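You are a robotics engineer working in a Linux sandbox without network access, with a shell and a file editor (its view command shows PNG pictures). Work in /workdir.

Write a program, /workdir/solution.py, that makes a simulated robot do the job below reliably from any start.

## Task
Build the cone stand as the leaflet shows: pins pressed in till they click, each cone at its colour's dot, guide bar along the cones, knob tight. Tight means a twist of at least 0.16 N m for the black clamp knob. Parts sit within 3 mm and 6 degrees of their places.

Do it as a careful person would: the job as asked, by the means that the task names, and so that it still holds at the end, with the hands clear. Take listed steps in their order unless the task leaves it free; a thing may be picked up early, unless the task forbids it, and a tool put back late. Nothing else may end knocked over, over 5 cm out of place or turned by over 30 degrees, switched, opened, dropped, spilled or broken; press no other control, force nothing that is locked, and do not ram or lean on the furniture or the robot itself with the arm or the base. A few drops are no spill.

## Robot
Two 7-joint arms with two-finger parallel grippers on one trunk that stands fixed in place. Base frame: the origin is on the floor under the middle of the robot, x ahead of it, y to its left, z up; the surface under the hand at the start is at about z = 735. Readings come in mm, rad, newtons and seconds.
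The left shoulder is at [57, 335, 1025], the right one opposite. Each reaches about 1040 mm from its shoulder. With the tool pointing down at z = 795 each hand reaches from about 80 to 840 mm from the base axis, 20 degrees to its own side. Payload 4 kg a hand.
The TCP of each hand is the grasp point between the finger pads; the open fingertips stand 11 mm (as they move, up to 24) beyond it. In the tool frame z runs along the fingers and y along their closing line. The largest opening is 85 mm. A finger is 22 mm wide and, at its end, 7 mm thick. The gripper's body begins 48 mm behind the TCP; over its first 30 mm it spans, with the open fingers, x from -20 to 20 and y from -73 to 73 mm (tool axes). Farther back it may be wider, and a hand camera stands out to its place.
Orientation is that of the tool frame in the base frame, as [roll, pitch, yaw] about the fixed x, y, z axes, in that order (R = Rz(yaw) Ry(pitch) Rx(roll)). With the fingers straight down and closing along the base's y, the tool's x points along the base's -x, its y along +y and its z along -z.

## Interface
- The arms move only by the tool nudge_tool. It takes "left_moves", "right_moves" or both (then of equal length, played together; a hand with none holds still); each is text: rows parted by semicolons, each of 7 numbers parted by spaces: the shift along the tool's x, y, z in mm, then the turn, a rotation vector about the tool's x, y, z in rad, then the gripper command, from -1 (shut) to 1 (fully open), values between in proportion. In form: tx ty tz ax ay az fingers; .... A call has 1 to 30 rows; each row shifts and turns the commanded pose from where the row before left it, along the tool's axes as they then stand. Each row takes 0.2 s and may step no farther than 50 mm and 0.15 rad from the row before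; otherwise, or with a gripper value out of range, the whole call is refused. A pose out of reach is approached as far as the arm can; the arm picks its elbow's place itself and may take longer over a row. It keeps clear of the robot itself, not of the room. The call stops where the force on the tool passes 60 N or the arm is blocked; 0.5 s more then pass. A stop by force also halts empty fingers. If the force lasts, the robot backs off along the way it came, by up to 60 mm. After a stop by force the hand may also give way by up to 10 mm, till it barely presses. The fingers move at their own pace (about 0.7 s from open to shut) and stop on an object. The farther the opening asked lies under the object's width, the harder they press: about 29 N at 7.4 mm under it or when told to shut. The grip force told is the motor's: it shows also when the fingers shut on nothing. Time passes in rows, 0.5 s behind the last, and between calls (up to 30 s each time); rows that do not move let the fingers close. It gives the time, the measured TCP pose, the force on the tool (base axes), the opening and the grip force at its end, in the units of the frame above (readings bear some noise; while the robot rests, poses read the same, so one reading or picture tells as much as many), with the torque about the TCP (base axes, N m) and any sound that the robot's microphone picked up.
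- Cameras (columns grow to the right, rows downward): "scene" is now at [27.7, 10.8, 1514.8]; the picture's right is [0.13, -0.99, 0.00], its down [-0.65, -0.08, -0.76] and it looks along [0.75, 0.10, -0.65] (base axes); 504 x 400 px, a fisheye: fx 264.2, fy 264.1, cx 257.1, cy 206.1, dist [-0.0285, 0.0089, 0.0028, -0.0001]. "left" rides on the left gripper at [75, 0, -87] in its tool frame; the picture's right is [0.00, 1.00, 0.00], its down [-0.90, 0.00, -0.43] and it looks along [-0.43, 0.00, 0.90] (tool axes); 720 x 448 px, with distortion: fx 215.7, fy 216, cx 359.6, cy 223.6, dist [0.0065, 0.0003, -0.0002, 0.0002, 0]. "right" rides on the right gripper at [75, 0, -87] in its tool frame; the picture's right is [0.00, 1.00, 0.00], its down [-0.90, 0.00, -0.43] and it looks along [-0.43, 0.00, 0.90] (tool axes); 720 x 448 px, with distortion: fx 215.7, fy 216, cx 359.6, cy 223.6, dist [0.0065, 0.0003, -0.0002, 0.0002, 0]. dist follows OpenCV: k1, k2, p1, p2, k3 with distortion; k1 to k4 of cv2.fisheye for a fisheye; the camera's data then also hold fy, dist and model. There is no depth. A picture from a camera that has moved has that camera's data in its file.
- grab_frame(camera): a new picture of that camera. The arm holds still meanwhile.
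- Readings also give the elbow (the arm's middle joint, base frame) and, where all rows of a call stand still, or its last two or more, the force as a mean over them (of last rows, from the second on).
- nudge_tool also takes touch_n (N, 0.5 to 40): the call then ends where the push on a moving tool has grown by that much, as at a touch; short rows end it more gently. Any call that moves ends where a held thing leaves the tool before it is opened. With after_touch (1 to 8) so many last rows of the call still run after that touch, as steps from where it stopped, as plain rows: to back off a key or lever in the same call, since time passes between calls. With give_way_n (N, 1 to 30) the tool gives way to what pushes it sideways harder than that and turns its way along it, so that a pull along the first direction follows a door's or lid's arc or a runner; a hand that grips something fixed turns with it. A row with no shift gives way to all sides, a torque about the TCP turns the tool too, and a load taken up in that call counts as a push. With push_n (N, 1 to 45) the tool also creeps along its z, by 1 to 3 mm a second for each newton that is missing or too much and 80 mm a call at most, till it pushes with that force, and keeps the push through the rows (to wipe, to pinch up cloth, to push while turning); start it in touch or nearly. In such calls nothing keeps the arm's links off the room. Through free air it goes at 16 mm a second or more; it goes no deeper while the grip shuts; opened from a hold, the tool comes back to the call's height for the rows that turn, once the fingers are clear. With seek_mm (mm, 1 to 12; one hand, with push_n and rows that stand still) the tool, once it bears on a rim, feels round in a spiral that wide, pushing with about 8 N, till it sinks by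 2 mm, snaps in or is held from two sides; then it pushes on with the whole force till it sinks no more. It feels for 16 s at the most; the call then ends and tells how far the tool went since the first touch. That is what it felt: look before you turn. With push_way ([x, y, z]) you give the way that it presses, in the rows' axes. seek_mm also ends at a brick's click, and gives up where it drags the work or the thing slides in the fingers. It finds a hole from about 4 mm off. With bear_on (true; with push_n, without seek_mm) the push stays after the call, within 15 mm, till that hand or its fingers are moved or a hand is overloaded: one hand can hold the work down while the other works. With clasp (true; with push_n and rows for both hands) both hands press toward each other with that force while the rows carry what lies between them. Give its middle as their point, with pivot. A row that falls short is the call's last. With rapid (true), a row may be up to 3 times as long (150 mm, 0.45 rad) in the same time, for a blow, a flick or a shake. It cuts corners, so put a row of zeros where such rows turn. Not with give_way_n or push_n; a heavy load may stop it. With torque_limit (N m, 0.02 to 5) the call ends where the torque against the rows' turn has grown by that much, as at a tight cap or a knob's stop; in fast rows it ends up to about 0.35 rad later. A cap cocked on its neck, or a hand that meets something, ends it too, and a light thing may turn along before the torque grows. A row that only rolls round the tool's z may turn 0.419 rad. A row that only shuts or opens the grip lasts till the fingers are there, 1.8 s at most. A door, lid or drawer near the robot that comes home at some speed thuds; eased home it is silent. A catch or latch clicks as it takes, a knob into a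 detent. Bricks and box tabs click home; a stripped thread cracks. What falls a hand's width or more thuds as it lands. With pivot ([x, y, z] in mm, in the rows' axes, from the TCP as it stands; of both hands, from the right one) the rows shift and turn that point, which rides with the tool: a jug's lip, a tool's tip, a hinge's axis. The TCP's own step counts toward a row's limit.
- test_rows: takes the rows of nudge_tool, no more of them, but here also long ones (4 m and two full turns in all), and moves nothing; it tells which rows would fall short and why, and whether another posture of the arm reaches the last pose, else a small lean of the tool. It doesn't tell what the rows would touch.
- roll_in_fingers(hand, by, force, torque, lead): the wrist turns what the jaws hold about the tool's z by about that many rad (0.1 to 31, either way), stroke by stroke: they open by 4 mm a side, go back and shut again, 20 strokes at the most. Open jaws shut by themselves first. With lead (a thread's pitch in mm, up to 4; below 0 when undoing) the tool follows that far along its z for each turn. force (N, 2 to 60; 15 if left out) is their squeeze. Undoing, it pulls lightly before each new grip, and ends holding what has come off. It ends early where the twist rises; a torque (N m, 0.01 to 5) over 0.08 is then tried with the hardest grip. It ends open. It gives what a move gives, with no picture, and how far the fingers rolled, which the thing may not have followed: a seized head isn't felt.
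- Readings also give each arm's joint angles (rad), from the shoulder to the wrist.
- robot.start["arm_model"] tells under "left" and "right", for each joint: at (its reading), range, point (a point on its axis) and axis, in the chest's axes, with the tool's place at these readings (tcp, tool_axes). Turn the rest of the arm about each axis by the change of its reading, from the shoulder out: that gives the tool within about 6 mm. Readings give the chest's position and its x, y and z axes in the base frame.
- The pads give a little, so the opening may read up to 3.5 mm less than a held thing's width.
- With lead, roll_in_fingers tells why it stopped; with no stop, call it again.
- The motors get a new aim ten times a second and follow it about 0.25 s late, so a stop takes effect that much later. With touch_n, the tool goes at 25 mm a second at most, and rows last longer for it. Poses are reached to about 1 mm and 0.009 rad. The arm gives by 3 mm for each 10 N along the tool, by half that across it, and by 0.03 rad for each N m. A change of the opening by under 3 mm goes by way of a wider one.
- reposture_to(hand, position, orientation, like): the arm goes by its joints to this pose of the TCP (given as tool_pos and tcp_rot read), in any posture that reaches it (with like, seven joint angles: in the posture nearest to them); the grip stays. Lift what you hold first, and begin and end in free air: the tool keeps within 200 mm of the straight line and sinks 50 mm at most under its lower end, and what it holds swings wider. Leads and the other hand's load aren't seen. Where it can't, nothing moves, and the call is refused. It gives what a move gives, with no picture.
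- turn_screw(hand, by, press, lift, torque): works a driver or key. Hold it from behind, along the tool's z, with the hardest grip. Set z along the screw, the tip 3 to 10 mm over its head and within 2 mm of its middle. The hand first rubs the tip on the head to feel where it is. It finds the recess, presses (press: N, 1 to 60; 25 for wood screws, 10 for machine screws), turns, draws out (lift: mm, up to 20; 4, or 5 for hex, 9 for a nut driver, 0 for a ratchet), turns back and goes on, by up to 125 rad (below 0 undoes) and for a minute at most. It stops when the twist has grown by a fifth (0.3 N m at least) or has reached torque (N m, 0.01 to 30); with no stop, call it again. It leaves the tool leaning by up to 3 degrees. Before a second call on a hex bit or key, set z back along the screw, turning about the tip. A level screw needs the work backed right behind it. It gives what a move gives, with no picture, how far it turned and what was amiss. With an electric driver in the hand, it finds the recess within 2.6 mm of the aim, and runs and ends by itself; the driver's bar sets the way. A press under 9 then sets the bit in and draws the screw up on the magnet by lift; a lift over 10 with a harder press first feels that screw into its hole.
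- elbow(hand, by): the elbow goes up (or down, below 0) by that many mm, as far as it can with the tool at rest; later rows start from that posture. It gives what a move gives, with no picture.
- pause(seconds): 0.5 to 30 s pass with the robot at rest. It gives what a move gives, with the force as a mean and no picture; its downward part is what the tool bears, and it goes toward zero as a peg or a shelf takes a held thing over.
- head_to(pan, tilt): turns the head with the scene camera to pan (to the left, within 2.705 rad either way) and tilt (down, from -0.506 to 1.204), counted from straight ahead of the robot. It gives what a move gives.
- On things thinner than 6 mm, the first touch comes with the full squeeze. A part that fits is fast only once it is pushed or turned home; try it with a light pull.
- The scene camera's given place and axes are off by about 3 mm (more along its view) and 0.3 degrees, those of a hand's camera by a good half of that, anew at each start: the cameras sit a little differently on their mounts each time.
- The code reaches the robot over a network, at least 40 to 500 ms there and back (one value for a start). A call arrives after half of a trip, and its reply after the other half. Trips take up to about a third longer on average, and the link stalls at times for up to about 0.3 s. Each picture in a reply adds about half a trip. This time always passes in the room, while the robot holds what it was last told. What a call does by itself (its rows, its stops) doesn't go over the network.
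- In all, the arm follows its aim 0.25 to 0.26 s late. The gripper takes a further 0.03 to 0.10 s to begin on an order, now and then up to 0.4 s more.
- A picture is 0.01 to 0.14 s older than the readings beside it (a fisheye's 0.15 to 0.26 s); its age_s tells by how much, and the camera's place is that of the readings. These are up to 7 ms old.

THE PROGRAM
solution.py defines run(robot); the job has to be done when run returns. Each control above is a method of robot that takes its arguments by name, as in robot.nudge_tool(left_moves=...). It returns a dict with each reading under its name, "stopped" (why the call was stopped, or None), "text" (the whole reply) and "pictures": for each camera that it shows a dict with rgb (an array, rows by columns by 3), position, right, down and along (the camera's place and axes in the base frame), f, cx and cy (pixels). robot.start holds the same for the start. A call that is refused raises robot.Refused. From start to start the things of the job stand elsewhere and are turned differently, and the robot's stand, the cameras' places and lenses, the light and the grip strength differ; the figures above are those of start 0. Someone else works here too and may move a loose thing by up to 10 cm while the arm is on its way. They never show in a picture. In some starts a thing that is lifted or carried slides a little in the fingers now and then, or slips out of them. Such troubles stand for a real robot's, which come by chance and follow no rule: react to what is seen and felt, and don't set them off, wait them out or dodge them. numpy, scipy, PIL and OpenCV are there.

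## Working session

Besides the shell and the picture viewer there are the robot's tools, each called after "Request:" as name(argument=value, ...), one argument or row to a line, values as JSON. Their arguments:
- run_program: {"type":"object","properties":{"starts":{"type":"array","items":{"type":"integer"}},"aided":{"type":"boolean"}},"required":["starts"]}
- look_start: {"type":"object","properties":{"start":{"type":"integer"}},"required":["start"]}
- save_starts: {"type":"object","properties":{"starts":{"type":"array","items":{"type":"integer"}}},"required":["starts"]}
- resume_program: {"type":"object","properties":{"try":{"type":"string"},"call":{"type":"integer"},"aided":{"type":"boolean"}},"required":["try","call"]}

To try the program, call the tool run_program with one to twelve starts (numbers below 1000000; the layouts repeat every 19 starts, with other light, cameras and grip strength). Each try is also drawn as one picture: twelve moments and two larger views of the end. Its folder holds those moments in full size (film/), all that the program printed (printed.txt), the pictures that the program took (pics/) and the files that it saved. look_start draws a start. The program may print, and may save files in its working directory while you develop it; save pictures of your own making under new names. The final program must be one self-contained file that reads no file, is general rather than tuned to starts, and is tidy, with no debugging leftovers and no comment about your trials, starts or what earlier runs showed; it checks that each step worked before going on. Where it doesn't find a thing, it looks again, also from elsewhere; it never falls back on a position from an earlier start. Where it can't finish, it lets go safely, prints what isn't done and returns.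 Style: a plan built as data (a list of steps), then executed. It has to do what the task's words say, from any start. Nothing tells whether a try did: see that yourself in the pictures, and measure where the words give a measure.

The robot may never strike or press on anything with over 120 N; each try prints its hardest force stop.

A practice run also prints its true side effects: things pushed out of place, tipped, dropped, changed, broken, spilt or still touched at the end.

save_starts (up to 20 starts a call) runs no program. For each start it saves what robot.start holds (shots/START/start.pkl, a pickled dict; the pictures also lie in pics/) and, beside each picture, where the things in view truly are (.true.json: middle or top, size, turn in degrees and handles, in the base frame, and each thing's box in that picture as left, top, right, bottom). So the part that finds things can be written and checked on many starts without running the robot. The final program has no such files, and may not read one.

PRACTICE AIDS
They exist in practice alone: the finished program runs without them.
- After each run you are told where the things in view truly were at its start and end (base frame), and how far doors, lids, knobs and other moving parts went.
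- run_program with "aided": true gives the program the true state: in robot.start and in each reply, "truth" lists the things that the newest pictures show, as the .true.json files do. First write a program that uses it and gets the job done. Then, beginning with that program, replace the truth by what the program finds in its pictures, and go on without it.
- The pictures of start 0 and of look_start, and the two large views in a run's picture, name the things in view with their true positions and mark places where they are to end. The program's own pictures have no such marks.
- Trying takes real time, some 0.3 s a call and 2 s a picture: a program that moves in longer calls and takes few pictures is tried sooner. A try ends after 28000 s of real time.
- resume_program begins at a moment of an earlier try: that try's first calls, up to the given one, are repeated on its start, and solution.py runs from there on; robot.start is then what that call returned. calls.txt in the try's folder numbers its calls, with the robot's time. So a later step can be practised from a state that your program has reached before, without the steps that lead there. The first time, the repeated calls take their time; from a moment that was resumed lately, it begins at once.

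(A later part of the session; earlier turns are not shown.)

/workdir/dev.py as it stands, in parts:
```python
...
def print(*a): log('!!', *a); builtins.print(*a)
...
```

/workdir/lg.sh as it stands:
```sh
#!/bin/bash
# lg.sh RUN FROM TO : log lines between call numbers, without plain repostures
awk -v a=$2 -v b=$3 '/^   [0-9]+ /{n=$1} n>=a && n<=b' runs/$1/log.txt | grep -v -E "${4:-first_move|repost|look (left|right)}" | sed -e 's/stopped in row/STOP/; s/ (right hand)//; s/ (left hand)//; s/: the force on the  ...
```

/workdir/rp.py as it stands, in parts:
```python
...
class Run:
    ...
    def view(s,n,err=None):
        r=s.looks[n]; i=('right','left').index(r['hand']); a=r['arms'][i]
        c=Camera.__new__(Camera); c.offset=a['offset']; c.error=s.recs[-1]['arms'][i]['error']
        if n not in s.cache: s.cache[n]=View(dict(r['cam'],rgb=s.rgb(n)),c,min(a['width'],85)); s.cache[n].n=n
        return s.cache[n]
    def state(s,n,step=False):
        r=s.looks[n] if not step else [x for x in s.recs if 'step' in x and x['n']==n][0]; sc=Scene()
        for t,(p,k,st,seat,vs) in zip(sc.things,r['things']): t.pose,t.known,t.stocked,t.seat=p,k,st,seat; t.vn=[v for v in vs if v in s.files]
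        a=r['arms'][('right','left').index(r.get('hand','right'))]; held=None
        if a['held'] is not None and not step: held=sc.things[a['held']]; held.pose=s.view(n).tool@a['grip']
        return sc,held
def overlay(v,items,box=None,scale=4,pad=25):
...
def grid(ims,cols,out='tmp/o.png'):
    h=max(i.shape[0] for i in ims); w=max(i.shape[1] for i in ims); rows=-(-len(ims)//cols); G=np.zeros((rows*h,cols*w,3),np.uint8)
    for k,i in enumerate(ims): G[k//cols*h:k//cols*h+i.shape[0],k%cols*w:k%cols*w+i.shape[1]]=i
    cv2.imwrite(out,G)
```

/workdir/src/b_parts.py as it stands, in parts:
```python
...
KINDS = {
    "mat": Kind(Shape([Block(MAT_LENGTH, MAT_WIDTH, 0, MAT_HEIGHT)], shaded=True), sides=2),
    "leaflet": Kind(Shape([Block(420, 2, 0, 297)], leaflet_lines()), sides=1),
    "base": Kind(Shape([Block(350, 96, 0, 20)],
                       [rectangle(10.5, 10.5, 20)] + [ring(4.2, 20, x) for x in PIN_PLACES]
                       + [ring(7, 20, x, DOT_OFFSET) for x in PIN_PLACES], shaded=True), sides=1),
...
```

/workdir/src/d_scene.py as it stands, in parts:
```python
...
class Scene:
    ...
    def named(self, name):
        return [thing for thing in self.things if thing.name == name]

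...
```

Request:
run_program(
  starts=[0,24,31,35],
  aided=true,
)

```text
start 0: the program ran to its end; ended at 642 s after 215 calls; force stops 0; side effects: none; picture: runs/011_start0/film.png
truly, at the start (base frame, mm): cone stand base middle [640.0, -110.0, 751.0], turned -90.0 degrees; grey felt pad middle [480.0, 254.0, 747.0], turned -54.0 degrees; white cone insert middle [487.0, -194.0, 758.0], turned 6.0 degrees; yellow overlock cone middle [648.0, -354.0, 789.0], turned 112.0 degrees; grey felt pad middle [568.0, 384.0, 741.0], turned -3.0 degrees; white cone insert middle [412.0, -247.0, 758.0], turned -132.0 degrees; green overlock cone middle [769.0, 266.0, 787.0], turned 123.0 degrees; grey felt pad middle [486.0, -263.0, 747.0], turned -153.0 degrees; white cone insert middle [584.0, 186.0, 758.0], turned -156.0 degrees; red overlock cone middle [698.0, -479.0, 789.0], turned -37.0 degrees; grey felt pad middle [564.0, -602.0, 741.0], turned 140.0 degrees; white cone insert middle [754.0, 347.0, 755.0], turned 31.0 degrees; blue overlock cone middle [721.0, 134.0, 789.0], turned 80.0 degrees; black lower mast middle [465.0, -402.0, 804.0], turned -90.0 degrees; silver upper mast middle [465.0, -348.0, 806.0], turned -90.0 degrees; thread guide bar middle [561.0, -91.0, 747.0], turned -91.0 degrees
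truly, at the end (base frame, mm): cone stand base middle [640.0, -110.0, 751.0], turned -90.0 degrees; grey felt pad middle [480.0, 254.0, 747.0], turned -54.0 degrees; white cone insert middle [640.0, -166.0, 790.0], turned 4.0 degrees; yellow overlock cone middle [648.0, -354.0, 789.0], turned 112.0 degrees; grey felt pad middle [568.0, 384.0, 741.0], turned -3.0 degrees; white cone insert middle [412.0, -247.0, 758.0], turned -132.0 degrees; green overlock cone middle [769.0, 266.0, 787.0], turned 123.0 degrees; grey felt pad middle [640.0, -165.0, 767.0], turned -152.0 degrees; white cone insert middle [584.0, 186.0, 758.0], turned -156.0 degrees; red overlock cone middle [640.0, -166.0, 821.0], turned -37.0 degrees; grey felt pad middle [564.0, -602.0, 741.0], turned 140.0 degrees; white cone insert middle [754.0, 347.0, 755.0], turned 31.0 degrees; blue overlock cone middle [721.0, 134.0, 789.0], turned 80.0 degrees; black lower mast middle [640.0, -110.0, 802.0], turned -1.0 degrees; silver upper mast middle [640.0, -110.0, 899.0], turned -88.0 degrees; thread guide bar middle [640.0, -110.0, 937.0], turned 90.0 degrees
The cone stand is built.
clock 642.3 real 1077

start 24: the program ran to its end; ended at 655 s after 302 calls; force stops 0; side effects: none; picture: runs/011_start24/film.png
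truly, at the start (base frame, mm): cone stand base middle [482.0, 73.0, 751.0], turned 90.0 degrees; grey felt pad middle [353.0, 397.0, 747.0], turned -13.0 degrees; white cone insert middle [229.0, -48.0, 758.0], turned -4.0 degrees; yellow overlock cone middle [482.0, -155.0, 789.0], turned -173.0 degrees; grey felt pad middle [528.0, 409.0, 747.0], turned -29.0 degrees; white cone insert middle [238.0, -103.0, 758.0], turned 116.0 degrees; green overlock cone middle [434.0, 478.0, 789.0], turned -166.0 degrees; grey felt pad middle [409.0, -310.0, 747.0], turned -8.0 degrees; white cone insert middle [389.0, 323.0, 758.0], turned 151.0 degrees; red overlock cone middle [511.0, -352.0, 789.0], turned -95.0 degrees; grey felt pad middle [370.0, -235.0, 747.0], turned -90.0 degrees; white cone insert middle [202.0, 450.0, 758.0], turned 81.0 degrees; blue overlock cone middle [529.0, 298.0, 789.0], turned -14.0 degrees; black lower mast middle [265.0, -252.0, 804.0], turned -90.0 degrees; silver upper mast middle [265.0, -198.0, 806.0], turned -90.0 degrees; thread guide bar middle [340.0, 40.0, 747.0], turned -90.0 degrees
truly, at the end (base frame, mm): cone stand base middle [482.0, 73.0, 751.0], turned 90.0 degrees; grey felt pad middle [353.0, 397.0, 747.0], turned -13.0 degrees; white cone insert middle [229.0, -48.0, 758.0], turned -4.0 degrees; yellow overlock cone middle [482.0, -155.0, 789.0], turned -173.0 degrees; grey felt pad middle [482.0, 128.0, 767.0], turned -30.0 degrees; white cone insert middle [238.0, -103.0, 758.0], turned 116.0 degrees; green overlock cone middle [434.0, 478.0, 789.0], turned -166.0 degrees; grey felt pad middle [409.0, -310.0, 747.0], turned -8.0 degrees; red overlock cone middle [483.0, 128.0, 821.0], turned -95.0 degrees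; grey felt pad middle [370.0, -235.0, 747.0], turned -90.0 degrees; white cone insert middle [202.0, 450.0, 758.0], turned 81.0 degrees; blue overlock cone middle [478.0, 359.0, 789.0], turned -14.0 degrees; black lower mast middle [482.0, 73.0, 802.0], turned -90.0 degrees; silver upper mast middle [482.0, 73.0, 899.0], turned -90.0 degrees; thread guide bar middle [482.0, 74.0, 937.0], turned -90.0 degrees; cone pin middle [260.0, 204.0, 786.0], turned -90.0 degrees
knob onto the stud: the knob doesn't sit in its place
knob onto the stud: no knob can be reached
knob onto the stud: no knob can be reached
Not done: knob onto the stud; knob tight; guide bar along the cones
clock 654.8 real 970

start 31: the program ran to its end; ended at 246 s after 106 calls; force stops 0; side effects: none; picture: runs/011_start31/film.png
truly, at the start (base frame, mm): cone stand base middle [590.0, -60.0, 751.0], turned -90.0 degrees; grey felt pad middle [403.0, 268.0, 747.0], turned -19.0 degrees; white cone insert middle [677.0, -89.0, 758.0], turned 158.0 degrees; yellow overlock cone middle [726.0, -389.0, 786.0], turned -125.0 degrees; grey felt pad middle [684.0, 154.0, 747.0], turned -9.0 degrees; white cone insert middle [389.0, -203.0, 758.0], turned 107.0 degrees; green overlock cone middle [642.0, 333.0, 789.0], turned -178.0 degrees; grey felt pad middle [500.0, -591.0, 741.0], turned -82.0 degrees; white cone insert middle [569.0, 391.0, 756.0], turned -147.0 degrees; red overlock cone middle [517.0, -564.0, 770.0], turned -2.0 degrees; grey felt pad middle [552.0, -336.0, 747.0], turned -126.0 degrees; white cone insert middle [371.0, 349.0, 758.0], turned 160.0 degrees; blue overlock cone middle [574.0, 212.0, 789.0], turned -102.0 degrees; black lower mast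 middle [415.0, -352.0, 804.0], turned -90.0 degrees; silver upper mast middle [415.0, -298.0, 806.0], turned -90.0 degrees; thread guide bar middle [490.0, -60.0, 747.0], turned -90.0 degrees
truly, at the end (base frame, mm): cone stand base middle [590.0, -60.0, 751.0], turned -90.0 degrees; grey felt pad middle [403.0, 268.0, 747.0], turned -19.0 degrees; white cone insert middle [591.0, -115.0, 790.0], turned 157.0 degrees; yellow overlock cone middle [726.0, -389.0, 786.0], turned -125.0 degrees; grey felt pad middle [684.0, 154.0, 747.0], turned -9.0 degrees; white cone insert middle [389.0, -203.0, 758.0], turned 107.0 degrees; green overlock cone middle [642.0, 333.0, 789.0], turned -178.0 degrees; grey felt pad middle [500.0, -592.0, 741.0], turned -82.0 degrees; white cone insert middle [569.0, 391.0, 756.0], turned -147.0 degrees; red overlock cone middle [633.0, -591.0, 760.0], turned 171.0 degrees; grey felt pad middle [591.0, -115.0, 767.0], turned -126.0 degrees; white cone insert middle [371.0, 349.0, 758.0], turned 160.0 degrees; blue overlock cone middle [574.0, 212.0, 789.0], turned -102.0 degrees; black lower mast middle [415.0, -352.0, 804.0], turned -90.0 degrees; silver upper mast middle [415.0, -298.0, 806.0], turned -90.0 degrees; thread guide bar middle [490.0, -60.0, 747.0], turned -90.0 degrees
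red cone: the red cone slipped out of the right hand
red cone: the right hand can't get a view from there
red cone: the right hand can't get a view from there
Not done: red cone; black mast into the base; silver mast into the black one; guide bar onto the mast; knob onto the stud; knob tight; guide bar along the cones
clock 246.5 real 477

start 35: the program ran to its end; ended at 480 s after 194 calls; force stops 0; side effects: os bar is still touched; picture: runs/011_start35/film.png
truly, at the start (base frame, mm): cone stand base middle [590.0, -60.0, 751.0], turned -90.0 degrees; grey felt pad middle [404.0, 206.0, 747.0], turned 91.0 degrees; white cone insert middle [687.0, 20.0, 758.0], turned -153.0 degrees; yellow overlock cone middle [604.0, -347.0, 789.0], turned 85.0 degrees; grey felt pad middle [560.0, 362.0, 747.0], turned -123.0 degrees; white cone insert middle [692.0, -229.0, 758.0], turned -65.0 degrees; green overlock cone middle [657.0, 332.0, 789.0], turned -89.0 degrees; grey felt pad middle [382.0, -520.0, 744.0], turned -86.0 degrees; white cone insert middle [690.0, 130.0, 758.0], turned 149.0 degrees; red overlock cone middle [599.0, -573.0, 760.0], turned 159.0 degrees; grey felt pad middle [694.0, -476.0, 747.0], turned -114.0 degrees; white cone insert middle [628.0, 240.0, 758.0], turned -109.0 degrees; blue overlock cone middle [534.0, 183.0, 789.0], turned -165.0 degrees; black lower mast middle [415.0, -352.0, 804.0], turned -90.0 degrees; silver upper mast middle [415.0, -298.0, 806.0], turned -90.0 degrees; thread guide bar middle [513.0, -77.0, 747.0], turned 88.0 degrees
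truly, at the end (base frame, mm): cone stand base middle [590.0, -60.0, 751.0], turned -90.0 degrees; grey felt pad middle [590.0, -115.0, 767.0], turned 91.0 degrees; white cone insert middle [687.0, 20.0, 758.0], turned -153.0 degrees; yellow overlock cone middle [604.0, -347.0, 789.0], turned 85.0 degrees; grey felt pad middle [560.0, 362.0, 747.0], turned -123.0 degrees; white cone insert middle [589.0, -115.0, 790.0], turned -65.0 degrees; green overlock cone middle [657.0, 332.0, 789.0], turned -89.0 degrees; grey felt pad middle [382.0, -520.0, 744.0], turned -86.0 degrees; white cone insert middle [690.0, 130.0, 758.0], turned 149.0 degrees; red overlock cone middle [589.0, -115.0, 821.0], turned 136.0 degrees; grey felt pad middle [694.0, -476.0, 747.0], turned -114.0 degrees; white cone insert middle [628.0, 240.0, 758.0], turned -109.0 degrees; blue overlock cone middle [534.0, 183.0, 789.0], turned -165.0 degrees; black lower mast middle [590.0, -60.0, 802.0], turned 0.0 degrees; silver upper mast middle [590.0, -60.0, 899.0], turned -90.0 degrees; thread guide bar middle [590.0, -59.0, 980.0], turned -90.0 degrees
^^^^^^^^
  File "solution.py", line 500, in fit
    points, ways, _ = view.outline(shape, pose, others)
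                      ~~~~~~~~~~~~^^^^^^^^^^^^^^^^^^^^^
  File "solution.py", line 416, in outline
    seen = self.shows(self.project(points))
  File "solution.py", line 401, in shows
    return sample(self.clear, pixels) == 255
           ~~~~~~^^^^^^^^^^^^^^^^^^^^
  File "solution.py", line 328, in sample
    grid = pixels.reshape(pixels.shape[0], -1, 2).astype(np.float32)
           ~~~~~~~~~~~~~~^^^^^^^^^^^^^^^^^^^^^^^^
ValueError: cannot reshape array of size 0 into shape (0,newaxis,2)

clock 478.9 real 720
```

```bash
cd /workdir; ./lg.sh 011_start0 36 215 'first_move|repost|look (left|right)|confirm_base.*[0-9]$|  find|rows[0-9]* .* g([1-9]|0 +@|0 touch_n=8)' | cut -c1-150
```

```text
 calibrate [ 640. -110.4 751. ] t0.0 h-89.9 ERR [ 0. -0.4 0. ] t0 h-90.0 [-0.9 1.1 -1. ]
== pin call 36 clock 82.5 real 292
 confirm pin True [460.1 -84. 786. ] t0.0 0.64
 confirm pin True [460. -84.6 786. ] t0.0 0.58
 held_pose pin d[0. 0. 0.] 0.0 0.37>0.37 [ 640.8 -165.4 817.9] t0.1
 52 +2.4 r rows6 [-0.5 -0.3 17.2] g0 touch_n=4.5 @[ 640.6 -164.6 829.1] F[-1. 0.2 -0.7] w11.9/28.7 
 53 +1.7 r rows6 [-0.2 -0.1 19.4] g0 touch_n=4.5 @[ 640.3 -164.8 820.1] F[ 1.2 0.6 -2.9] w11.9/28.2 STOP 5
 lower (0, 0) h7.4 miss [-0. 0.1]
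 54 +3.3 r rows15 [-0.1 0. 30. ] g0 touch_n=22.0 @[ 640.3 -164.4 814.4] F[ 1.9 0.7 -0.1] w11.9/28.6 STOP 13: the force on the tool change heard: snap
== pad call 56 clock 152.4 real 355
 confirm pad True [ 486.4 -263.1 747. ] t0.0 ERR [ 0.4 -0.1 0. ] t0 0.76
 confirm pad True [ 486.3 -263.1 747. ] t0.0 ERR [ 0.3 -0.1 0. ] t0 0.73
 held_pose pad d[0. 0. 0.] 0.0 0.63>0.63 [ 640. -165.5 846.6] t0.1 ERR [ 0. -0.5 -0.4] t0
 70 +2.5 r rows6 [ 0.2 0.1 16.6] g0 touch_n=4.5 @[ 640.8 -165.7 844.3] F[-0.6 -0.3 0.7] w54.6/28.7 
 71 +4.5 r rows18 [-1.4 -1. 65.7] g0 touch_n=4.5 @[ 638.7 -165.6 781.9] F[-0.3 -0.1 0.3] w54.6/28.8 STOP 18: the force on the tool change
 lower (0, 0) h0.3 miss [-0.6 0.2]
 confirm_seated pad True [ 639.3 -165.1 767. ] t0.0 ERR [ 0.3 -0.1 0. ] t0 0.74 off [-0.6 -0.1 0. ]
== insert call 74 clock 186.4 real 400
 confirm insert True [ 486.7 -194.5 758. ] t0.0 ERR [-0.3 -0.5 0. ] t0 0.78
 confirm insert True [ 486.6 -194.5 758. ] t0.0 ERR [-0.4 -0.5 0. ] t0 0.72
 held_pose insert d[0. 0. 0.] 0.0 0.67>0.67 [ 640. -165.7 857.7] t0.0 ERR [-1. -0.7 -0.3] t0
 88 +2.5 r rows6 [-0.1 0.2 17. ] g0 touch_n=4.5 @[ 640.7 -165.1 850. ] F[-0.3 -1.1 0.1] w34.5/29.0 
 89 +4.0 r rows15 [ 0.8 -0.1 53.8] g0 touch_n=4.5 @[ 641.8 -164.3 799.5] F[-0.4 0.5 1. ] w34.5/28.6 STOP 15: the force on the tool change
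 lower (0, 0) h0.3 miss [0.4 0.5]
 confirm_seated insert True [ 640.8 -164.9 790. ] t0.0 ERR [-0.2 0.1 0. ] t0 0.75 off [0.9 0.3 0. ]
== red cone call 92 clock 221.9 real 450
 confirm red cone True [ 698.4 -479.4 789. ] t0.0 ERR [ 0.4 -0.4 0. ] t0 0.69
 confirm red cone True [ 697.7 -478.8 789. ] t0.0 ERR [-0.3 0.2 0. ] t0 0.54
 held_pose red cone d[0. 0. 0.] 0.0 0.48>0.48 [ 640.1 -165.7 889.3] t0.0 ERR [-0.9 -0.7 -0.7] t0
 105 +2.5 r rows6 [-0.5 0.2 17.4] g0 touch_n=4.5 @[ 641. -164.1 890.8] F[ 0.7 -0.4 -0.6] w49.3/28.6 
 106 +3.7 r rows15 [ 0.5 1.4 53.5] g0 touch_n=4.5 @[ 640.7 -166.5 840.2] F[0.6 1.1 1.6] w49.3/28.9 
 lower (0, 0) h-0.1 miss [-0.4 -0.7]
 confirm_seated red cone True [ 639.3 -165.9 821. ] t0.0 ERR [-0.7 0.1 0. ] t0 0.79 off [-0.8 -1. 0. ]
== black mast into the base call 109 clock 257.9 real 492
 confirm lower mast True [ 464.9 -402.1 804. ] t0.0 h90.0 ERR [-0.1 -0.1 0. ] t0 h-90.0 0.83
 confirm lower mast True [ 464.6 -402.3 804. ] t0.0 h90.0 ERR [-0.4 -0.3 0. ] t0 h-90.0 0.78
 held_pose lower mast d[0. 0. 3.] 0.0 0.39>0.57 [ 639.9 -110.1 831.8] t0.2 h-90.0 ERR [ 0.9 -1.1 -0.2] t0 h0.0
 held_pose lower mast d[0. 0. 0.] 0.0 0.57>0.57 [ 640.3 -111.1 835.4] t0.2 h-90.0 ERR [ 0.3 -1.1 -0.6] t0 h0.0
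 126 +2.4 r rows6 [ 0.8 0.4 17.6] g0 touch_n=4.5 @[ 640.5 -108.8 867.4] F[ 0.1 -0.1 -0.9] w17.8/28.9 
 127 +2.2 r rows7 [-0.1 -0.1 22.4] g0 touch_n=4.5 @[ 640.3 -108.6 850.9] F[0.3 0.5 0. ] w17.8/28.8 STOP 7
 lower (0, 0) h-0.1 miss [-0.1 0.3]
 confirm_seated lower mast True [ 640.2 -110.7 802. ] t0.0 h-89.8 ERR [ 0.2 -0.7 0. ] t0 h0.0 0.82 off [ 0.2 -0.2 0. ]
== silver mast into the black one call 131 clock 292.3 real 529
 confirm upper mast True [ 465.1 -348.6 806. ] t0.0 h90.0 ERR [ 0.1 -0.6 0. ] t0 h-90.0 0.40
 confirm upper mast True [ 465.4 -348.4 806. ] t0.0 h90.0 ERR [ 0.4 -0.4 0. ] t0 h-90.0 0.52
 held_pose upper mast d[0. 0. 0.] 0.0 0.31>0.31 [ 640.5 -110.8 932.3] t0.2 h-179.9 ERR [ 0.5 -0.8 0.3] t0 h-90.0
 confirm_base True [ 640.1 -109.9 751. ] t0.0 h-90.0 ERR [0.1 0.1 0. ] t0 h-90.0 0.90 top [ 640. -110.1 802. ] t0.2 h-90.0 ERR [-0. -0.1 -0. ] t0 h0.0
 148 +1.8 r rows6 [-0.2 -0.4 17.5] g0 touch_n=4.5 @[ 638.6 -110.1 941.4] F[ 0. -0.1 0. ] w13.7/29.0 
 149 +2.2 r rows6 [ 0.4 -0.2 18.4] g0 touch_n=4.5 @[ 639.9 -109.2 926.5] F[0.7 0.3 0.6] w13.7/28.2 STOP 6
 lower (0, 0) h0.5 miss [0.9 0.7]
 confirm_base True [ 639.9 -110.1 751. ] t0.0 h-89.9 ERR [-0.1 -0.1 0. ] t0 h-90.0 0.90 top [ 639.9 -110.2 802. ] t0.2 h-90.2 ERR [-0.1 -0.2 -0. ] t0 
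 confirm_seated upper mast True [ 639.6 -110. 899. ] t0.0 h-89.7 ERR [-0.4 -0. 0. ] t0 h-90.0 0.41 off [-0.3 0. 0. ]
== guide bar onto the mast call 153 clock 328.3 real 565
 confirm bar True [561.1 -91.2 747. ] t0.0 h89.2 ERR [ 0.1 -0.2 0. ] t0 h-91.0 0.88
 confirm bar True [561.2 -91.2 747. ] t0.0 h89.2 ERR [ 0.2 -0.2 0. ] t0 h-91.0 0.85
 held_pose bar d[0. 0. 0.] 0.0 0.76>0.76 [ 639.8 -110.6 981.2] t0.1 h90.4 ERR [-0.2 -0.6 0.2] t0 h90.0
 confirm_base True [ 640.3 -110.1 751. ] t0.0 h-90.0 ERR [ 0.3 -0.1 0. ] t0 h-90.0 0.74 top [ 640.3 -110.1 899. ] t0.0 h-90.0 ERR [ 0.3 -0.1 0. ] t0 h
 167 +1.9 r rows6 [ 3.3 -0.5 17. ] g0 touch_n=4.5 @[ 639.5 -114.2 985.5] F[-1.4 0. 0.6] w19.8/28.7 
 168 +2.8 r rows9 [ 5.9 -0.8 29.6] g0 touch_n=4.5 @[ 641.5 -112.6 958.4] F[ 0. -0.7 0.9] w19.8/28.9 STOP 9
 lower (0, 0) h0.1 miss [1.2 1.2]
 confirm_base True [ 640. -110.4 751. ] t0.0 h-90.0 ERR [-0. -0.4 0. ] t0 h-90.0 0.91 top [ 640. -110.4 899. ] t0.0 h-89.7 ERR [ 0. -0.4 -0. ] t0 h-90
 confirm_seated bar True [ 640.4 -109.3 937. ] t0.0 h-89.8 ERR [-0.6 -0.3 0. ] t0 h90.0 0.73 off [0.5 1.2 0. ]
== knob onto the stud call 171 clock 366.4 real 612
 confirm knob True [ 403.6 -489.2 749.7] t0.0 0.54
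 confirm knob True [ 403.5 -489.4 749.7] t0.0 0.52
 held_pose knob d[0. 0. 0.] 0.0 0.46>0.46 [ 640.9 -109.9 983.7] t0.0
 confirm_base True [ 640.2 -110.2 751. ] t0.0 h-90.0 ERR [ 0.2 -0.2 0. ] t0 h-90.0 0.89 top [ 640.3 -109.6 937. ] t0.2 h-89.6 ERR [-0.7 -0.6 -0. ] t0 
 185 +2.4 r rows6 [ 0.1 0.7 17.3] g0 touch_n=4.5 @[ 639.6 -110.1 983.2] F[ 0. -0.5 -0.2] w30.1/28.8 
 186 +1.7 r rows4 [-0.1 -0.8 11.6] g0 touch_n=4.5 @[ 639.2 -109.3 974.5] F[-1.7 -1. 3.8] w30.1/29.1 
 lower (0, 0) h-0.1 miss [-0.6 -0. ]
 confirm_base True [ 640.1 -109.9 751. ] t0.0 h-90.0 ERR [0.1 0.1 0. ] t0 h-90.0 0.86 top [ 639.5 -109.6 937. ] t0.2 h-89.7 ERR [-0.5 -0.6 -0. ] t0 h9
 confirm_seated knob True [ 639.5 -110.2 957.6] t0.0 0.56 off [-0.6 -0.3 0. ]
== knob tight call 191 clock 401.5 real 655
 194 +63.6 r roll_i @[ 639.3 -109.9 974.6] F[ 0.5 -0.4 -0.6] w47.3/0.1 fingers rolled: 15.533 strokes: 6
 195 +59.7 r roll_i @[ 636.4 -109.5 974.1] F[ 0.7 -0.3 -0.4] w47.3/0.1 fingers rolled: 12.566 strokes: 5
 196 +66.1 r roll_i @[ 638.3 -109.3 973.6] F[ 0. -0.3 -0.5] w45.8/0.1 the twist at the wrist rose to the torque asked for fingers rolled: 10.053 strok
 confirm_base True [ 640. -110.2 751. ] t0.0 h-90.0 ERR [ 0. -0.2 0. ] t0 h-90.0 0.79 top [ 642.8 -109.3 957.6] t0.8 sway [2.9 0.9]
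 confirm_seated knob True [ 640.4 -110.1 951.6] t0.0 0.61 off [0.3 0. 0. ]
== guide bar along the cones call 198 clock 599.4 real 1034
 confirm_base True [ 640.2 -110.6 751. ] t0.0 h-89.9 ERR [ 0.2 -0.6 0. ] t0 h-90.0 0.90 top [ 640.1 -110.4 951.6] t0.1 sway [-0.2 0.2]
 bar_error -4.6 0.6 [ 640.6 -110.1 937. ] t0.0 h-94.6 ERR [ 0.6 -0.1 0. ] t0 h85.0
 confirm_base True [ 640. -110.3 751. ] t0.0 h-90.0 ERR [ 0. -0.3 0. ] t0 h-90.0 0.91 top [ 640. -110.2 951.6] t0.0 sway [0. 0.1]
 bar_error 0.3 0.8 [ 640.5 -109.7 937. ] t0.0 h-89.7 ERR [0.5 0.3 0. ] t0 h90.0
!! The cone stand is built.
!! clock 642.3 real 1077
```

View /workdir/runs/011_start0/film.png

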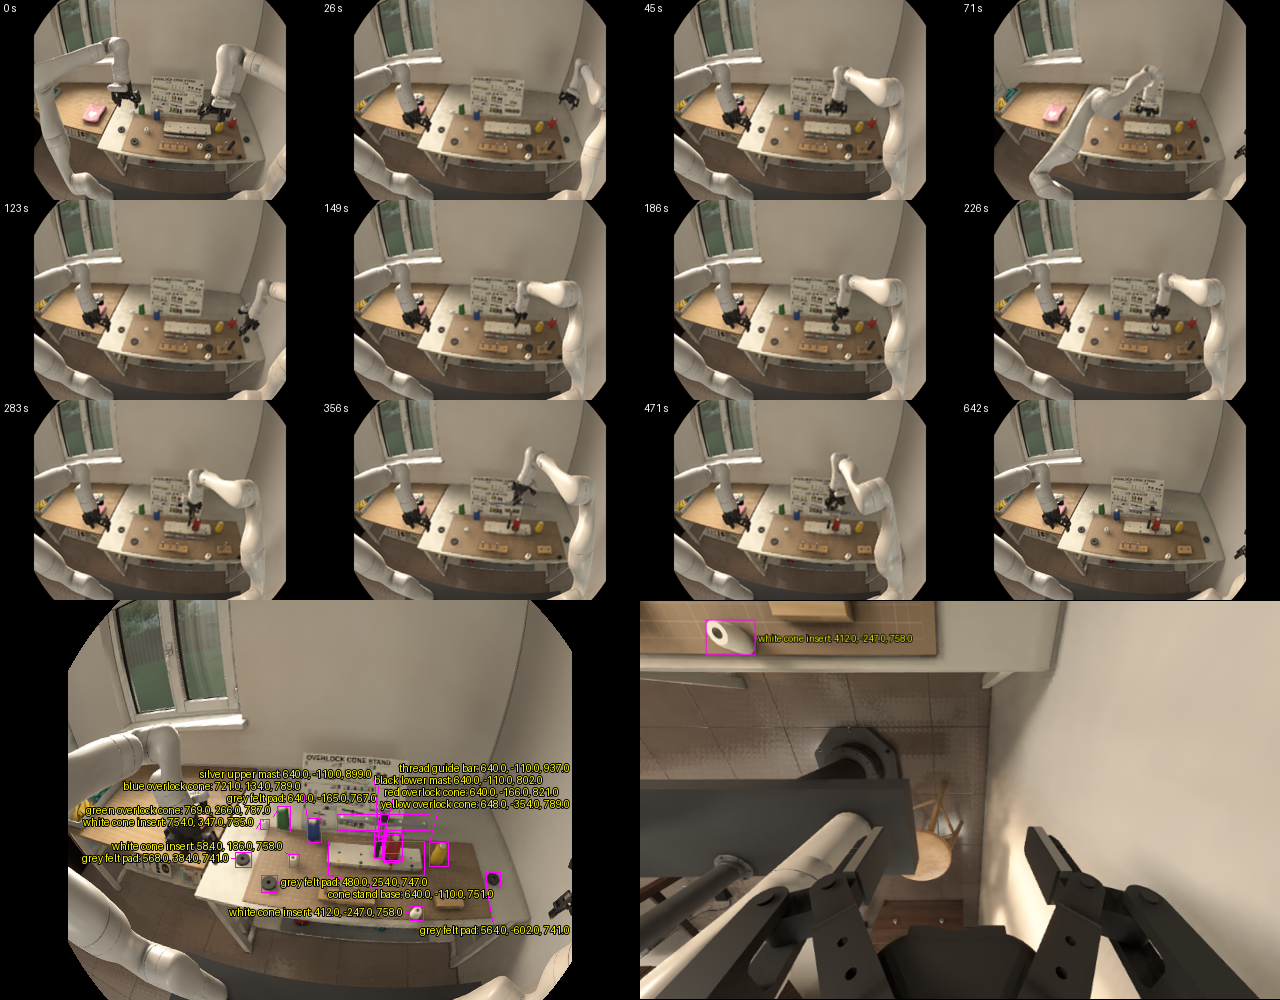

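```bash
cd /workdir && grep -n -E "^==|^!!| lower |find .* (True|False)" runs/011_start24/log.txt | sed -n '20,200p' | cut -c1-120 | awk '/lower/{k++; if(k>4&&k<100)next} !/lower/{k=0} 1'; ./lg.sh 011_start24 255 302 'first_move|repost|look (left|right)|confirm_base.*[0-9]$' | cut -c1-150 | tail -32; ./lg.sh 011_start31 90 110 'look' | cut -c1-150
```

```text
58:  find insert True [ 237.8 -103.9  758. ] t0.0 ERR [-0.2 -0.9  0. ] t0 0.80
59:  find knob True [ 288.4 -412.1  745.9] t16.9 0.65
60:== pin call 36 clock 94.8 real 299
85:  lower (0, 0) h8.5 miss [-0.1  1.2]
90:== pad call 57 clock 165.4 real 360
115:  lower (0, 0) h1.3 miss [-0.  -0.7]
121:== insert call 77 clock 204.2 real 412
144:  lower (0, 0) h-0.2 miss [-0.1  0.1]
150:== red cone call 95 clock 239.2 real 460
175:  lower (0, 0) h0.9 miss [ 1.  -0.4]
181:== black mast into the base call 115 clock 281.6 real 506
182:  first_move lower mast [ 264.9 -252.2  804. ] 0.1 left z[ -0.   0. -10.] x[  0. -10.  -0.]
183:  first_move lower mast [ 264.9 -252.2  804. ] 0.1 left z[ -0.   0. -10.] x[  0. -10.  -0.]
191:  confirm lower mast True [ 265.5 -251.9  804. ] t0.0 h90.0 ERR [0.5 0.1 0. ] t0 h-90.0 0.82
192:  first_move lower mast [ 265.5 -251.9  804. ] 0.1 left z[ -0.   0. -10.] x[  0. -10.  -0.]
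222:== silver mast into the black one call 142 clock 328.0 real 558
242:  lower (0, 0) h0.5 miss [ 0.6 -0.4]
249:== guide bar onto the mast call 158 clock 356.1 real 592
274:  lower (0, 0) h11.0 miss [ 0.3 -1. ]
278:  lower (-1, 0) h12.0 miss [-0.3 -0.8]
282:  lower (0, -1) h11.7 miss [-2.2  0.7]
286:  lower (0, 1) h2.1 miss [0.8 1.7]
292:== knob onto the stud call 187 clock 409.1 real 662
317:  lower (0, 0) h8.2 miss [0.4 0.2]
321:  lower (-1, 0) h7.8 miss [ 0.8 -1.1]
325:  lower (0, -1) h8.0 miss [-0.3  1.8]
329:  lower (0, 1) h10.3 miss [ 1.9 -0.1]
381:!! knob onto the stud: the knob doesn't sit in its place
397:  find knob False [483.2  75.1 961. ] t8.5 0.00
418:  find knob True [654.  295.5 746.7] t43.0 0.64
447:!! knob onto the stud: no knob can be reached
450:!! knob onto the stud: no knob can be reached
452:!! Not done: knob onto the stud; knob tight; guide bar along the cones
453:!! clock 654.8 real 970
 255 +1.7 l rows2 [0. 0. 0.] g85 @[432.8 5.5 954.8] F[0.5 0.4 0.2] w84.9/0.0 
 find knob False [483.2 75.1 961. ] t8.5 0.00
 find knob True [654. 295.5 746.7] t43.0 0.64
 285 +21.6 l rows2 [0. 0. 0.] g63 @[ 328.7 169.3 1000.1] F[-0.2 0. -0.1] w62.7/0.1 
 confirm blue cone True [529.3 298.3 789. ] t0.0 ERR [0.3 0.3 0. ] t0 0.75
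 289 +10.3 l rows19 [ 0. -0. 72.] g63 touch_n=4.5 @[528.9 298.1 807.3] F[-0.5 -0.7 0.3] w62.7/0.0 
 confirm blue cone True [529.2 298.2 789. ] t0.0 ERR [0.2 0.2 0. ] t0 0.61
 291 +2.0 l rows2 [0. 0. 0.] g0 @[528.9 298.4 808. ] F[0.4 0.1 0.1] w48.0/26.6 
 292 +3.7 l rows15 [ 0. 0. -72.] g0 touch_n=8.0 @[529.3 298. 878.7] F[-0.2 0. -0.8] w48.0/27.4 
 held_pose blue cone d[0. 0. 0.] 0.0 0.59>0.59 [478.4 358.5 819.1] t0.1 ERR [ 0.4 -0.5 1.1] t0
 confirm_base True [482. 72.4 751. ] t0.0 h90.1 ERR [ 0. -0.6 0. ] t0 h90.0 0.80 top [482. 72.4 937. ] t0.0 h90.1 ERR [ 0. -1.6 0. ] t0 h-90.0 sway [0
 297 +3.2 l rows11 [ 0. 0. 42.] g0 touch_n=4.5 @[477.5 358.4 808. ] F[0. 1.1 0.4] w48.0/27.1 STOP 10
 298 +1.4 l rows2 [0. 0. 0.] g63 @[477.5 358.4 808. ] F[ 0.9 -0.5 0.9] w63.4/0.1 
 299 +1.9 l rows6 [ -0.1 -1.2 -29.3] g63 touch_n=8.0 @[478.3 359.9 836.9] F[ 0.5 -0.1 -0.1] w63.4/0.1 
 confirm blue cone True [477.8 358.3 789. ] t0.0 ERR [-0.2 -0.7 0. ] t0 0.73
!! knob onto the stud: no knob can be reached
!! knob onto the stud: no knob can be reached
!! Not done: knob onto the stud; knob tight; guide bar along the cones
!! clock 654.8 real 970
 90 +1.2 r rows2 [0. 0. 0.] g49 @[ 590.9 -114.5 798.8] F[-0.1 0.2 0.5] w49.6/0.1 
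 91 +3.3 r rows14 [ -0.3 0.6 -68. ] g49 touch_n=8.0 @[ 590.5 -114.6 867.8] F[-0.4 0.1 0. ] w49.6/0.1 
 confirm_base True [590.6 -60.3 751. ] t0.0 h-90.0 ERR [ 0.6 -0.3 0. ] t0 h-90.0 0.89
 confirm_seated insert True [ 590.8 -114.8 790. ] t0.0 ERR [-0.2 0.2 0. ] t0 0.64 off [0.3 0.5 0. ]
== red cone call 92 clock 203.2 real 426
 first_move red cone [ 517.8 -565.8 767.4] 18.7 right z[-0.4 -1.9 -9.8] x[-1.9 -9.6 1.9]
 first_move red cone [ 517.8 -565.8 767.4] 18.7 right z[-0.4 -1.9 -9.8] x[-1.9 -9.6 1.9]
 93 +10.7 r rows2 [0. 0. 0.] g63 @[ 590.5 -114.6 867.3] F[ 0.4 -1. 0.5] w63.7/0.0 
 94 +1.1 r repost e[0.1 0.3 0.5] dj0.03 j7=-0.1 @[ 590.9 -114.7 883.6] F[-0.8 -0.1 0.2] w63.7/0.1 
 95 +4.8 r repost e[-0.4 -0.2 -0.1] dj0.02 j7=-1.5 @[ 516.5 -570.4 884.7] F[-1.1 0.6 0.2] w63.7/0.2 
 96 +1.0 r repost e[-0.3 -0.5 -0.3] dj0.03 j7=-1.6 @[ 516.6 -570.7 838. ] F[0.2 0.8 0.7] w63.7/0.2 
 confirm red cone True [ 517.5 -563.8 769.6] t77.2 ERR [ 0.5 0.2 -0.4] t78 0.69
 first_move red cone [ 517.5 -563.8 769.6] 17.3 right z[ 2.5 -0. -9.7] x[-1.3 -9.9 -0.3]
 98 +7.6 r repost e[-0.2 -0.2 -0.1] dj0.03 j7=-0.9 @[ 498.3 -568.6 839.4] F[ 0.5 -0.3 -0.5] w63.7/0.0 
 99 +3.6 r rows15 [ 1.8 0. 58.6] g63 touch_n=4.5 @[ 513.5 -570.4 782.7] F[0.5 0.1 0. ] w63.7/0.0 
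 confirm red cone True [ 517.4 -563.7 769.7] t77.4 ERR [ 0.4 0.3 -0.3] t78 0.70
 101 +1.9 r rows2 [0. 0. 0.] g0 @[ 513.3 -570.3 783. ] F[0.4 0.1 0.1] w49.3/33.0 
 102 +3.3 r rows12 [ -1.7 -14.3 -54.9] g0 touch_n=8.0 @[ 513.2 -571.2 840.4] F[0.1 0.6 0.1] w0.0/27.3 STOP 12: the held thing left the tool
 103 +1.6 r rows5 [0. 0. 0.] g0 @[ 513.2 -571.1 840.2] F[-0.1 -0.2 0. ] w0.0/26.2 
!! red cone: the red cone slipped out of the right hand
 104 +0.7 r rows1 [-0.7 0.4 0.9] g0 touch_n=8.0 @[ 513.3 -569.9 839.3] F[ 0.4 -0.5 0.1] w0.0/26.4 
!! red cone: the right hand can't get a view from there
!! red cone: the right hand can't get a view from there
 105 +1.2 r repost e[-0.1 -0.1 0.1] dj0.03 j7=-1.0 @[ 513. -570.6 890.4] F[ 0.2 -0.6 0.8] w0.0/27.2 
 106 +5.8 r repost e[-0.3 0. 0.4] dj0.03 j7=0.8 @[ 268.4 -531.2 1035.4] F[ 0.8 -0.1 0.3] w0.0/26.8 
!! Not done: red cone; black mast into the base; silver mast into the black one; guide bar onto the mast; knob onto the stud; knob tight; guide bar al
!! clock 246.5 real 477
```

```bash
cd /workdir && ./lg.sh 011_start24 158 252 'first_move|repost|look (left|right)|touch_n=8' | cut -c1-200 | sed -e 's/confirm_base True.* top/top/; s/g0 touch_n=4.5//' | awk '/lower/{k++} k<8 || !/rows/'; cat > a.py <<'E'
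from rp import *
R=Run('011_start24'); ims=[]; ns=[n for n in R.looks if 165<n<256]; print(ns)
for n in ns:
    sc,h=R.state(n); v=R.view(n); t=h or min(sc.named('bar')+sc.named('knob'),key=lambda t:norm(t.middle-v.tool[:3,3]))
    ims.append(overlay(v,[(t.shape,t.pose),(KINDS['upper mast'].shape,sc.named('upper mast')[0].pose)],(300,170,420,310),3.5))
grid(ims,4)
E
python a.py
```

```text
 top [482.5 74.2 802. ] t0.9 h89.9 ERR [ 0.5 1.2 -0. ] t0 h-90.0 sway [0. 1.9]
 confirm_seated upper mast True [482.6 74.1 899. ] t0.0 h90.0 ERR [0.6 0.1 0. ] t0 h-90.0 0.56 off [0.1 0.9 0. ]
== guide bar onto the mast call 158 clock 356.1 real 592
 159 +2.0 r rows2 [0. 0. 0.] g34 @[ 313.9 -430.9 1034.8] F[ 0.5 0.7 -0.2] w33.5/0.0 
 confirm bar True [340.4 39.9 747. ] t0.0 h90.1 ERR [ 0.4 -0.1 0. ] t0 h-90.0 0.90
 166 +3.0 r rows9 [-0. 0. 32.] g34 touch_n=4.5 @[340.4 40.2 766.3] F[ 0.6 0.1 -0.4] w33.5/0.1 
 confirm bar True [340.4 40. 747. ] t0.0 h90.1 ERR [ 0.4 -0. 0. ] t0 h-90.0 0.89
 168 +1.6 r rows2 [0. 0. 0.] g0 @[340.5 40.3 766.4] F[-0.3 -0.9 0.8] w20.2/26.7 
 held_pose bar d[0. 0. 0.] 0.0 0.80>0.80 [483. 73.9 981. ] t0.0 h-90.0 ERR [ 0. -0.1 0. ] t0 h-90.0
 top [482.1 72.6 899. ] t0.0 h90.3 ERR [ 0.1 -1.4 0. ] t0 h-90.0 sway [0. 0.]
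 174 +1.9 r rows6 [-0.2 0.6 17.2]  @[482.1 74. 983.7] F[ 0.2 -0.4 -1. ] w20.2/27.0 
 175 +2.2 r rows9 [-1.2 -0. 30.4]  @[482.4 71.8 967.3] F[-0.2 0.5 0.8] w20.2/26.6 STOP 8
 lower (0, 0) h11.0 miss [ 0.3 -1. ]
 177 +1.9 r rows6 [-0.8 -0.5 16.1]  @[482.6 71.4 983.6] F[-0.4 0.4 -0.5] w20.2/26.9 
 178 +2.1 r rows9 [ 0.1 -0.5 30.3]  @[481.8 72.1 968.3] F[ 0.6 -0.2 -0.9] w20.2/26.2 STOP 7
 lower (-1, 0) h12.0 miss [-0.3 -0.8]
 180 +1.9 r rows6 [-0.4 -0.4 19.5]  @[480.9 70.8 982.2] F[ 0. 0.2 -1.1] w20.2/26.8 
 181 +2.1 r rows9 [ 2.1 -0.1 28.9]  @[479.9 73.6 968. ] F[ 0.1 1.1 -1.4] w20.2/26.3 STOP 7
 lower (0, -1) h11.7 miss [-2.2 0.7]
 183 +1.9 r rows6 [-0. 0.2 19.3]  @[483.6 71.9 981.6] F[ 0.2 -0.7 -0.7] w20.2/26.6 
 184 +2.7 r rows9 [ 1. -0.2 28.3]  @[482.9 74.5 958.4] F[ 0.5 -0.5 0.5] w20.2/26.5 STOP 9
 lower (0, 1) h2.1 miss [0.8 1.7]
 185 +1.3 r rows2 [0. 0. 0.] g34 @[482.5 74.1 958.4] F[0.3 0.1 0.4] w33.8/0.0 
 top [482.2 74.5 899. ] t0.7 h90.3 ERR [ 0.2 0.5 -0. ] t0 h-90.0 sway [0.1 2.5]
 confirm_seated bar True [482.4 73.9 937. ] t0.0 h90.5 ERR [ 0.4 -0.1 0. ] t0 h-90.0 0.77 off [0.3 1.3 0. ]
== knob onto the stud call 187 clock 409.1 real 662
 188 +2.6 r rows2 [0. 0. 0.] g45 @[ 482.7 71.1 1000.6] F[ 0. -0.3 0.1] w45.0/0.2 
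 confirm knob True [ 288. -412.1 745.7] t16.7 0.40
 194 +2.9 r rows11 [11.3 0. 38.8] g45 touch_n=4.5 @[ 288.1 -407.1 770. ] F[ 0.2 -1.3 -0.4] w44.4/0.0 
 confirm knob True [ 288.2 -411.9 747.8] t26.7 0.32
 196 +1.6 r rows2 [0. 0. 0.] g0 @[ 288.5 -407.6 769.8] F[ 0. -0.1 0.8] w32.1/27.1 
 held_pose knob d[0. 0. 0.] 0.0 0.29>0.29 [483. 74.1 984. ] t0.1
 top [483.3 73.8 937. ] t0.2 h90.6 ERR [ 1.3 -0.2 -0. ] t0 h-90.0 sway [0.3 0.8]
 203 +1.9 r rows6 [-2.9 -0.6 16.7]  @[478.2 69.5 987.9] F[ 0.3 -0.2 -0.1] w32.1/27.0 
 204 +1.4 r rows4 [-1.9 0.6 11.4]  @[479.1 69.4 987.5] F[ 0.6 -0.7 0.5] w32.1/26.8 STOP 4
 lower (0, 0) h8.2 miss [0.4 0.2]
 206 +1.9 r rows6 [-4.7 -0.9 17.2]  @[475.4 68.6 989.1] F[-0.2 1.1 0.4] w32.1/26.6 
 207 +1.5 r rows5 [-0.7 1.9 12.8]  @[479.4 68. 987.1] F[-0.1 -0.1 0.7] w32.1/26.5 STOP 4
 lower (-1, 0) h7.8 miss [ 0.8 -1.1]
 209 +1.8 r rows6 [-2.9 -1.9 16.3]  @[476.5 69.8 987.7] F[-0.3 0.3 0.3] w32.1/26.9 
 210 +1.4 r rows4 [-1. 0.7 11.4]  @[478.3 70.9 987.3] F[-0.7 -0.2 1.2] w32.1/25.9 STOP 3
 lower (0, -1) h8.0 miss [-0.3 1.8]
 212 +1.9 r rows6 [-3.6 1.9 17. ]  @[478.5 66.8 989.4] F[0. 0.2 0.8] w32.1/26.8 
 213 +1.4 r rows5 [-0.7 -0.2 13.2]  @[480.5 69. 989.6] F[-0.5 0. 2. ] w32.1/26.4 STOP 4
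 lower (0, 1) h10.3 miss [ 1.9 -0.1]
 lower (1, 0) h7.5 miss [1.4 0.1]
 lower (-1, -1) h7.8 miss [-1.2 0.1]
 lower (-1, 1) h7.6 miss [ 0.3 -1.3]
 lower (1, -1) h8.0 miss [0. 3.]
 lower (1, 1) h7.5 miss [2.2 0.5]
 lower (-2, 0) h10.2 miss [-2.3 -1.7]
 lower (2, 0) h7.4 miss [1.7 2.7]
 lower (-2, -1) h7.4 miss [-3. -1.4]
 lower (-2, 1) h7.2 miss [-0.6 -1.5]
 top [482.7 74. 937. ] t0.4 h90.6 ERR [ 0.7 0. -0. ] t0 h-90.0 sway [0.6 1.4]
 confirm_seated knob False [481.5 67.4 959.2] t8.6 0.27 off [-1.8 -5.7 1.6]
 top [482.8 73.6 937. ] t0.2 h90.4 ERR [ 0.8 -0.4 -0. ] t0 h-90.0 sway [0.4 0.7]
 confirm_seated knob False [481.9 65.9 960.1] t6.0 0.20 off [-1.4 -6.9 2.5]
 top [482.6 73.6 937. ] t0.3 h90.4 ERR [ 0.6 -0.4 -0. ] t0 h-90.0 sway [0.3 1.1]
 confirm_seated knob False [483.2 75.1 961. ] t8.5 0.08 off [1. 3.8 3.5]
!! knob onto the stud: the knob doesn't sit in its place
[167, 172, 187, 192, 195, 201, 244, 247, 249]
```

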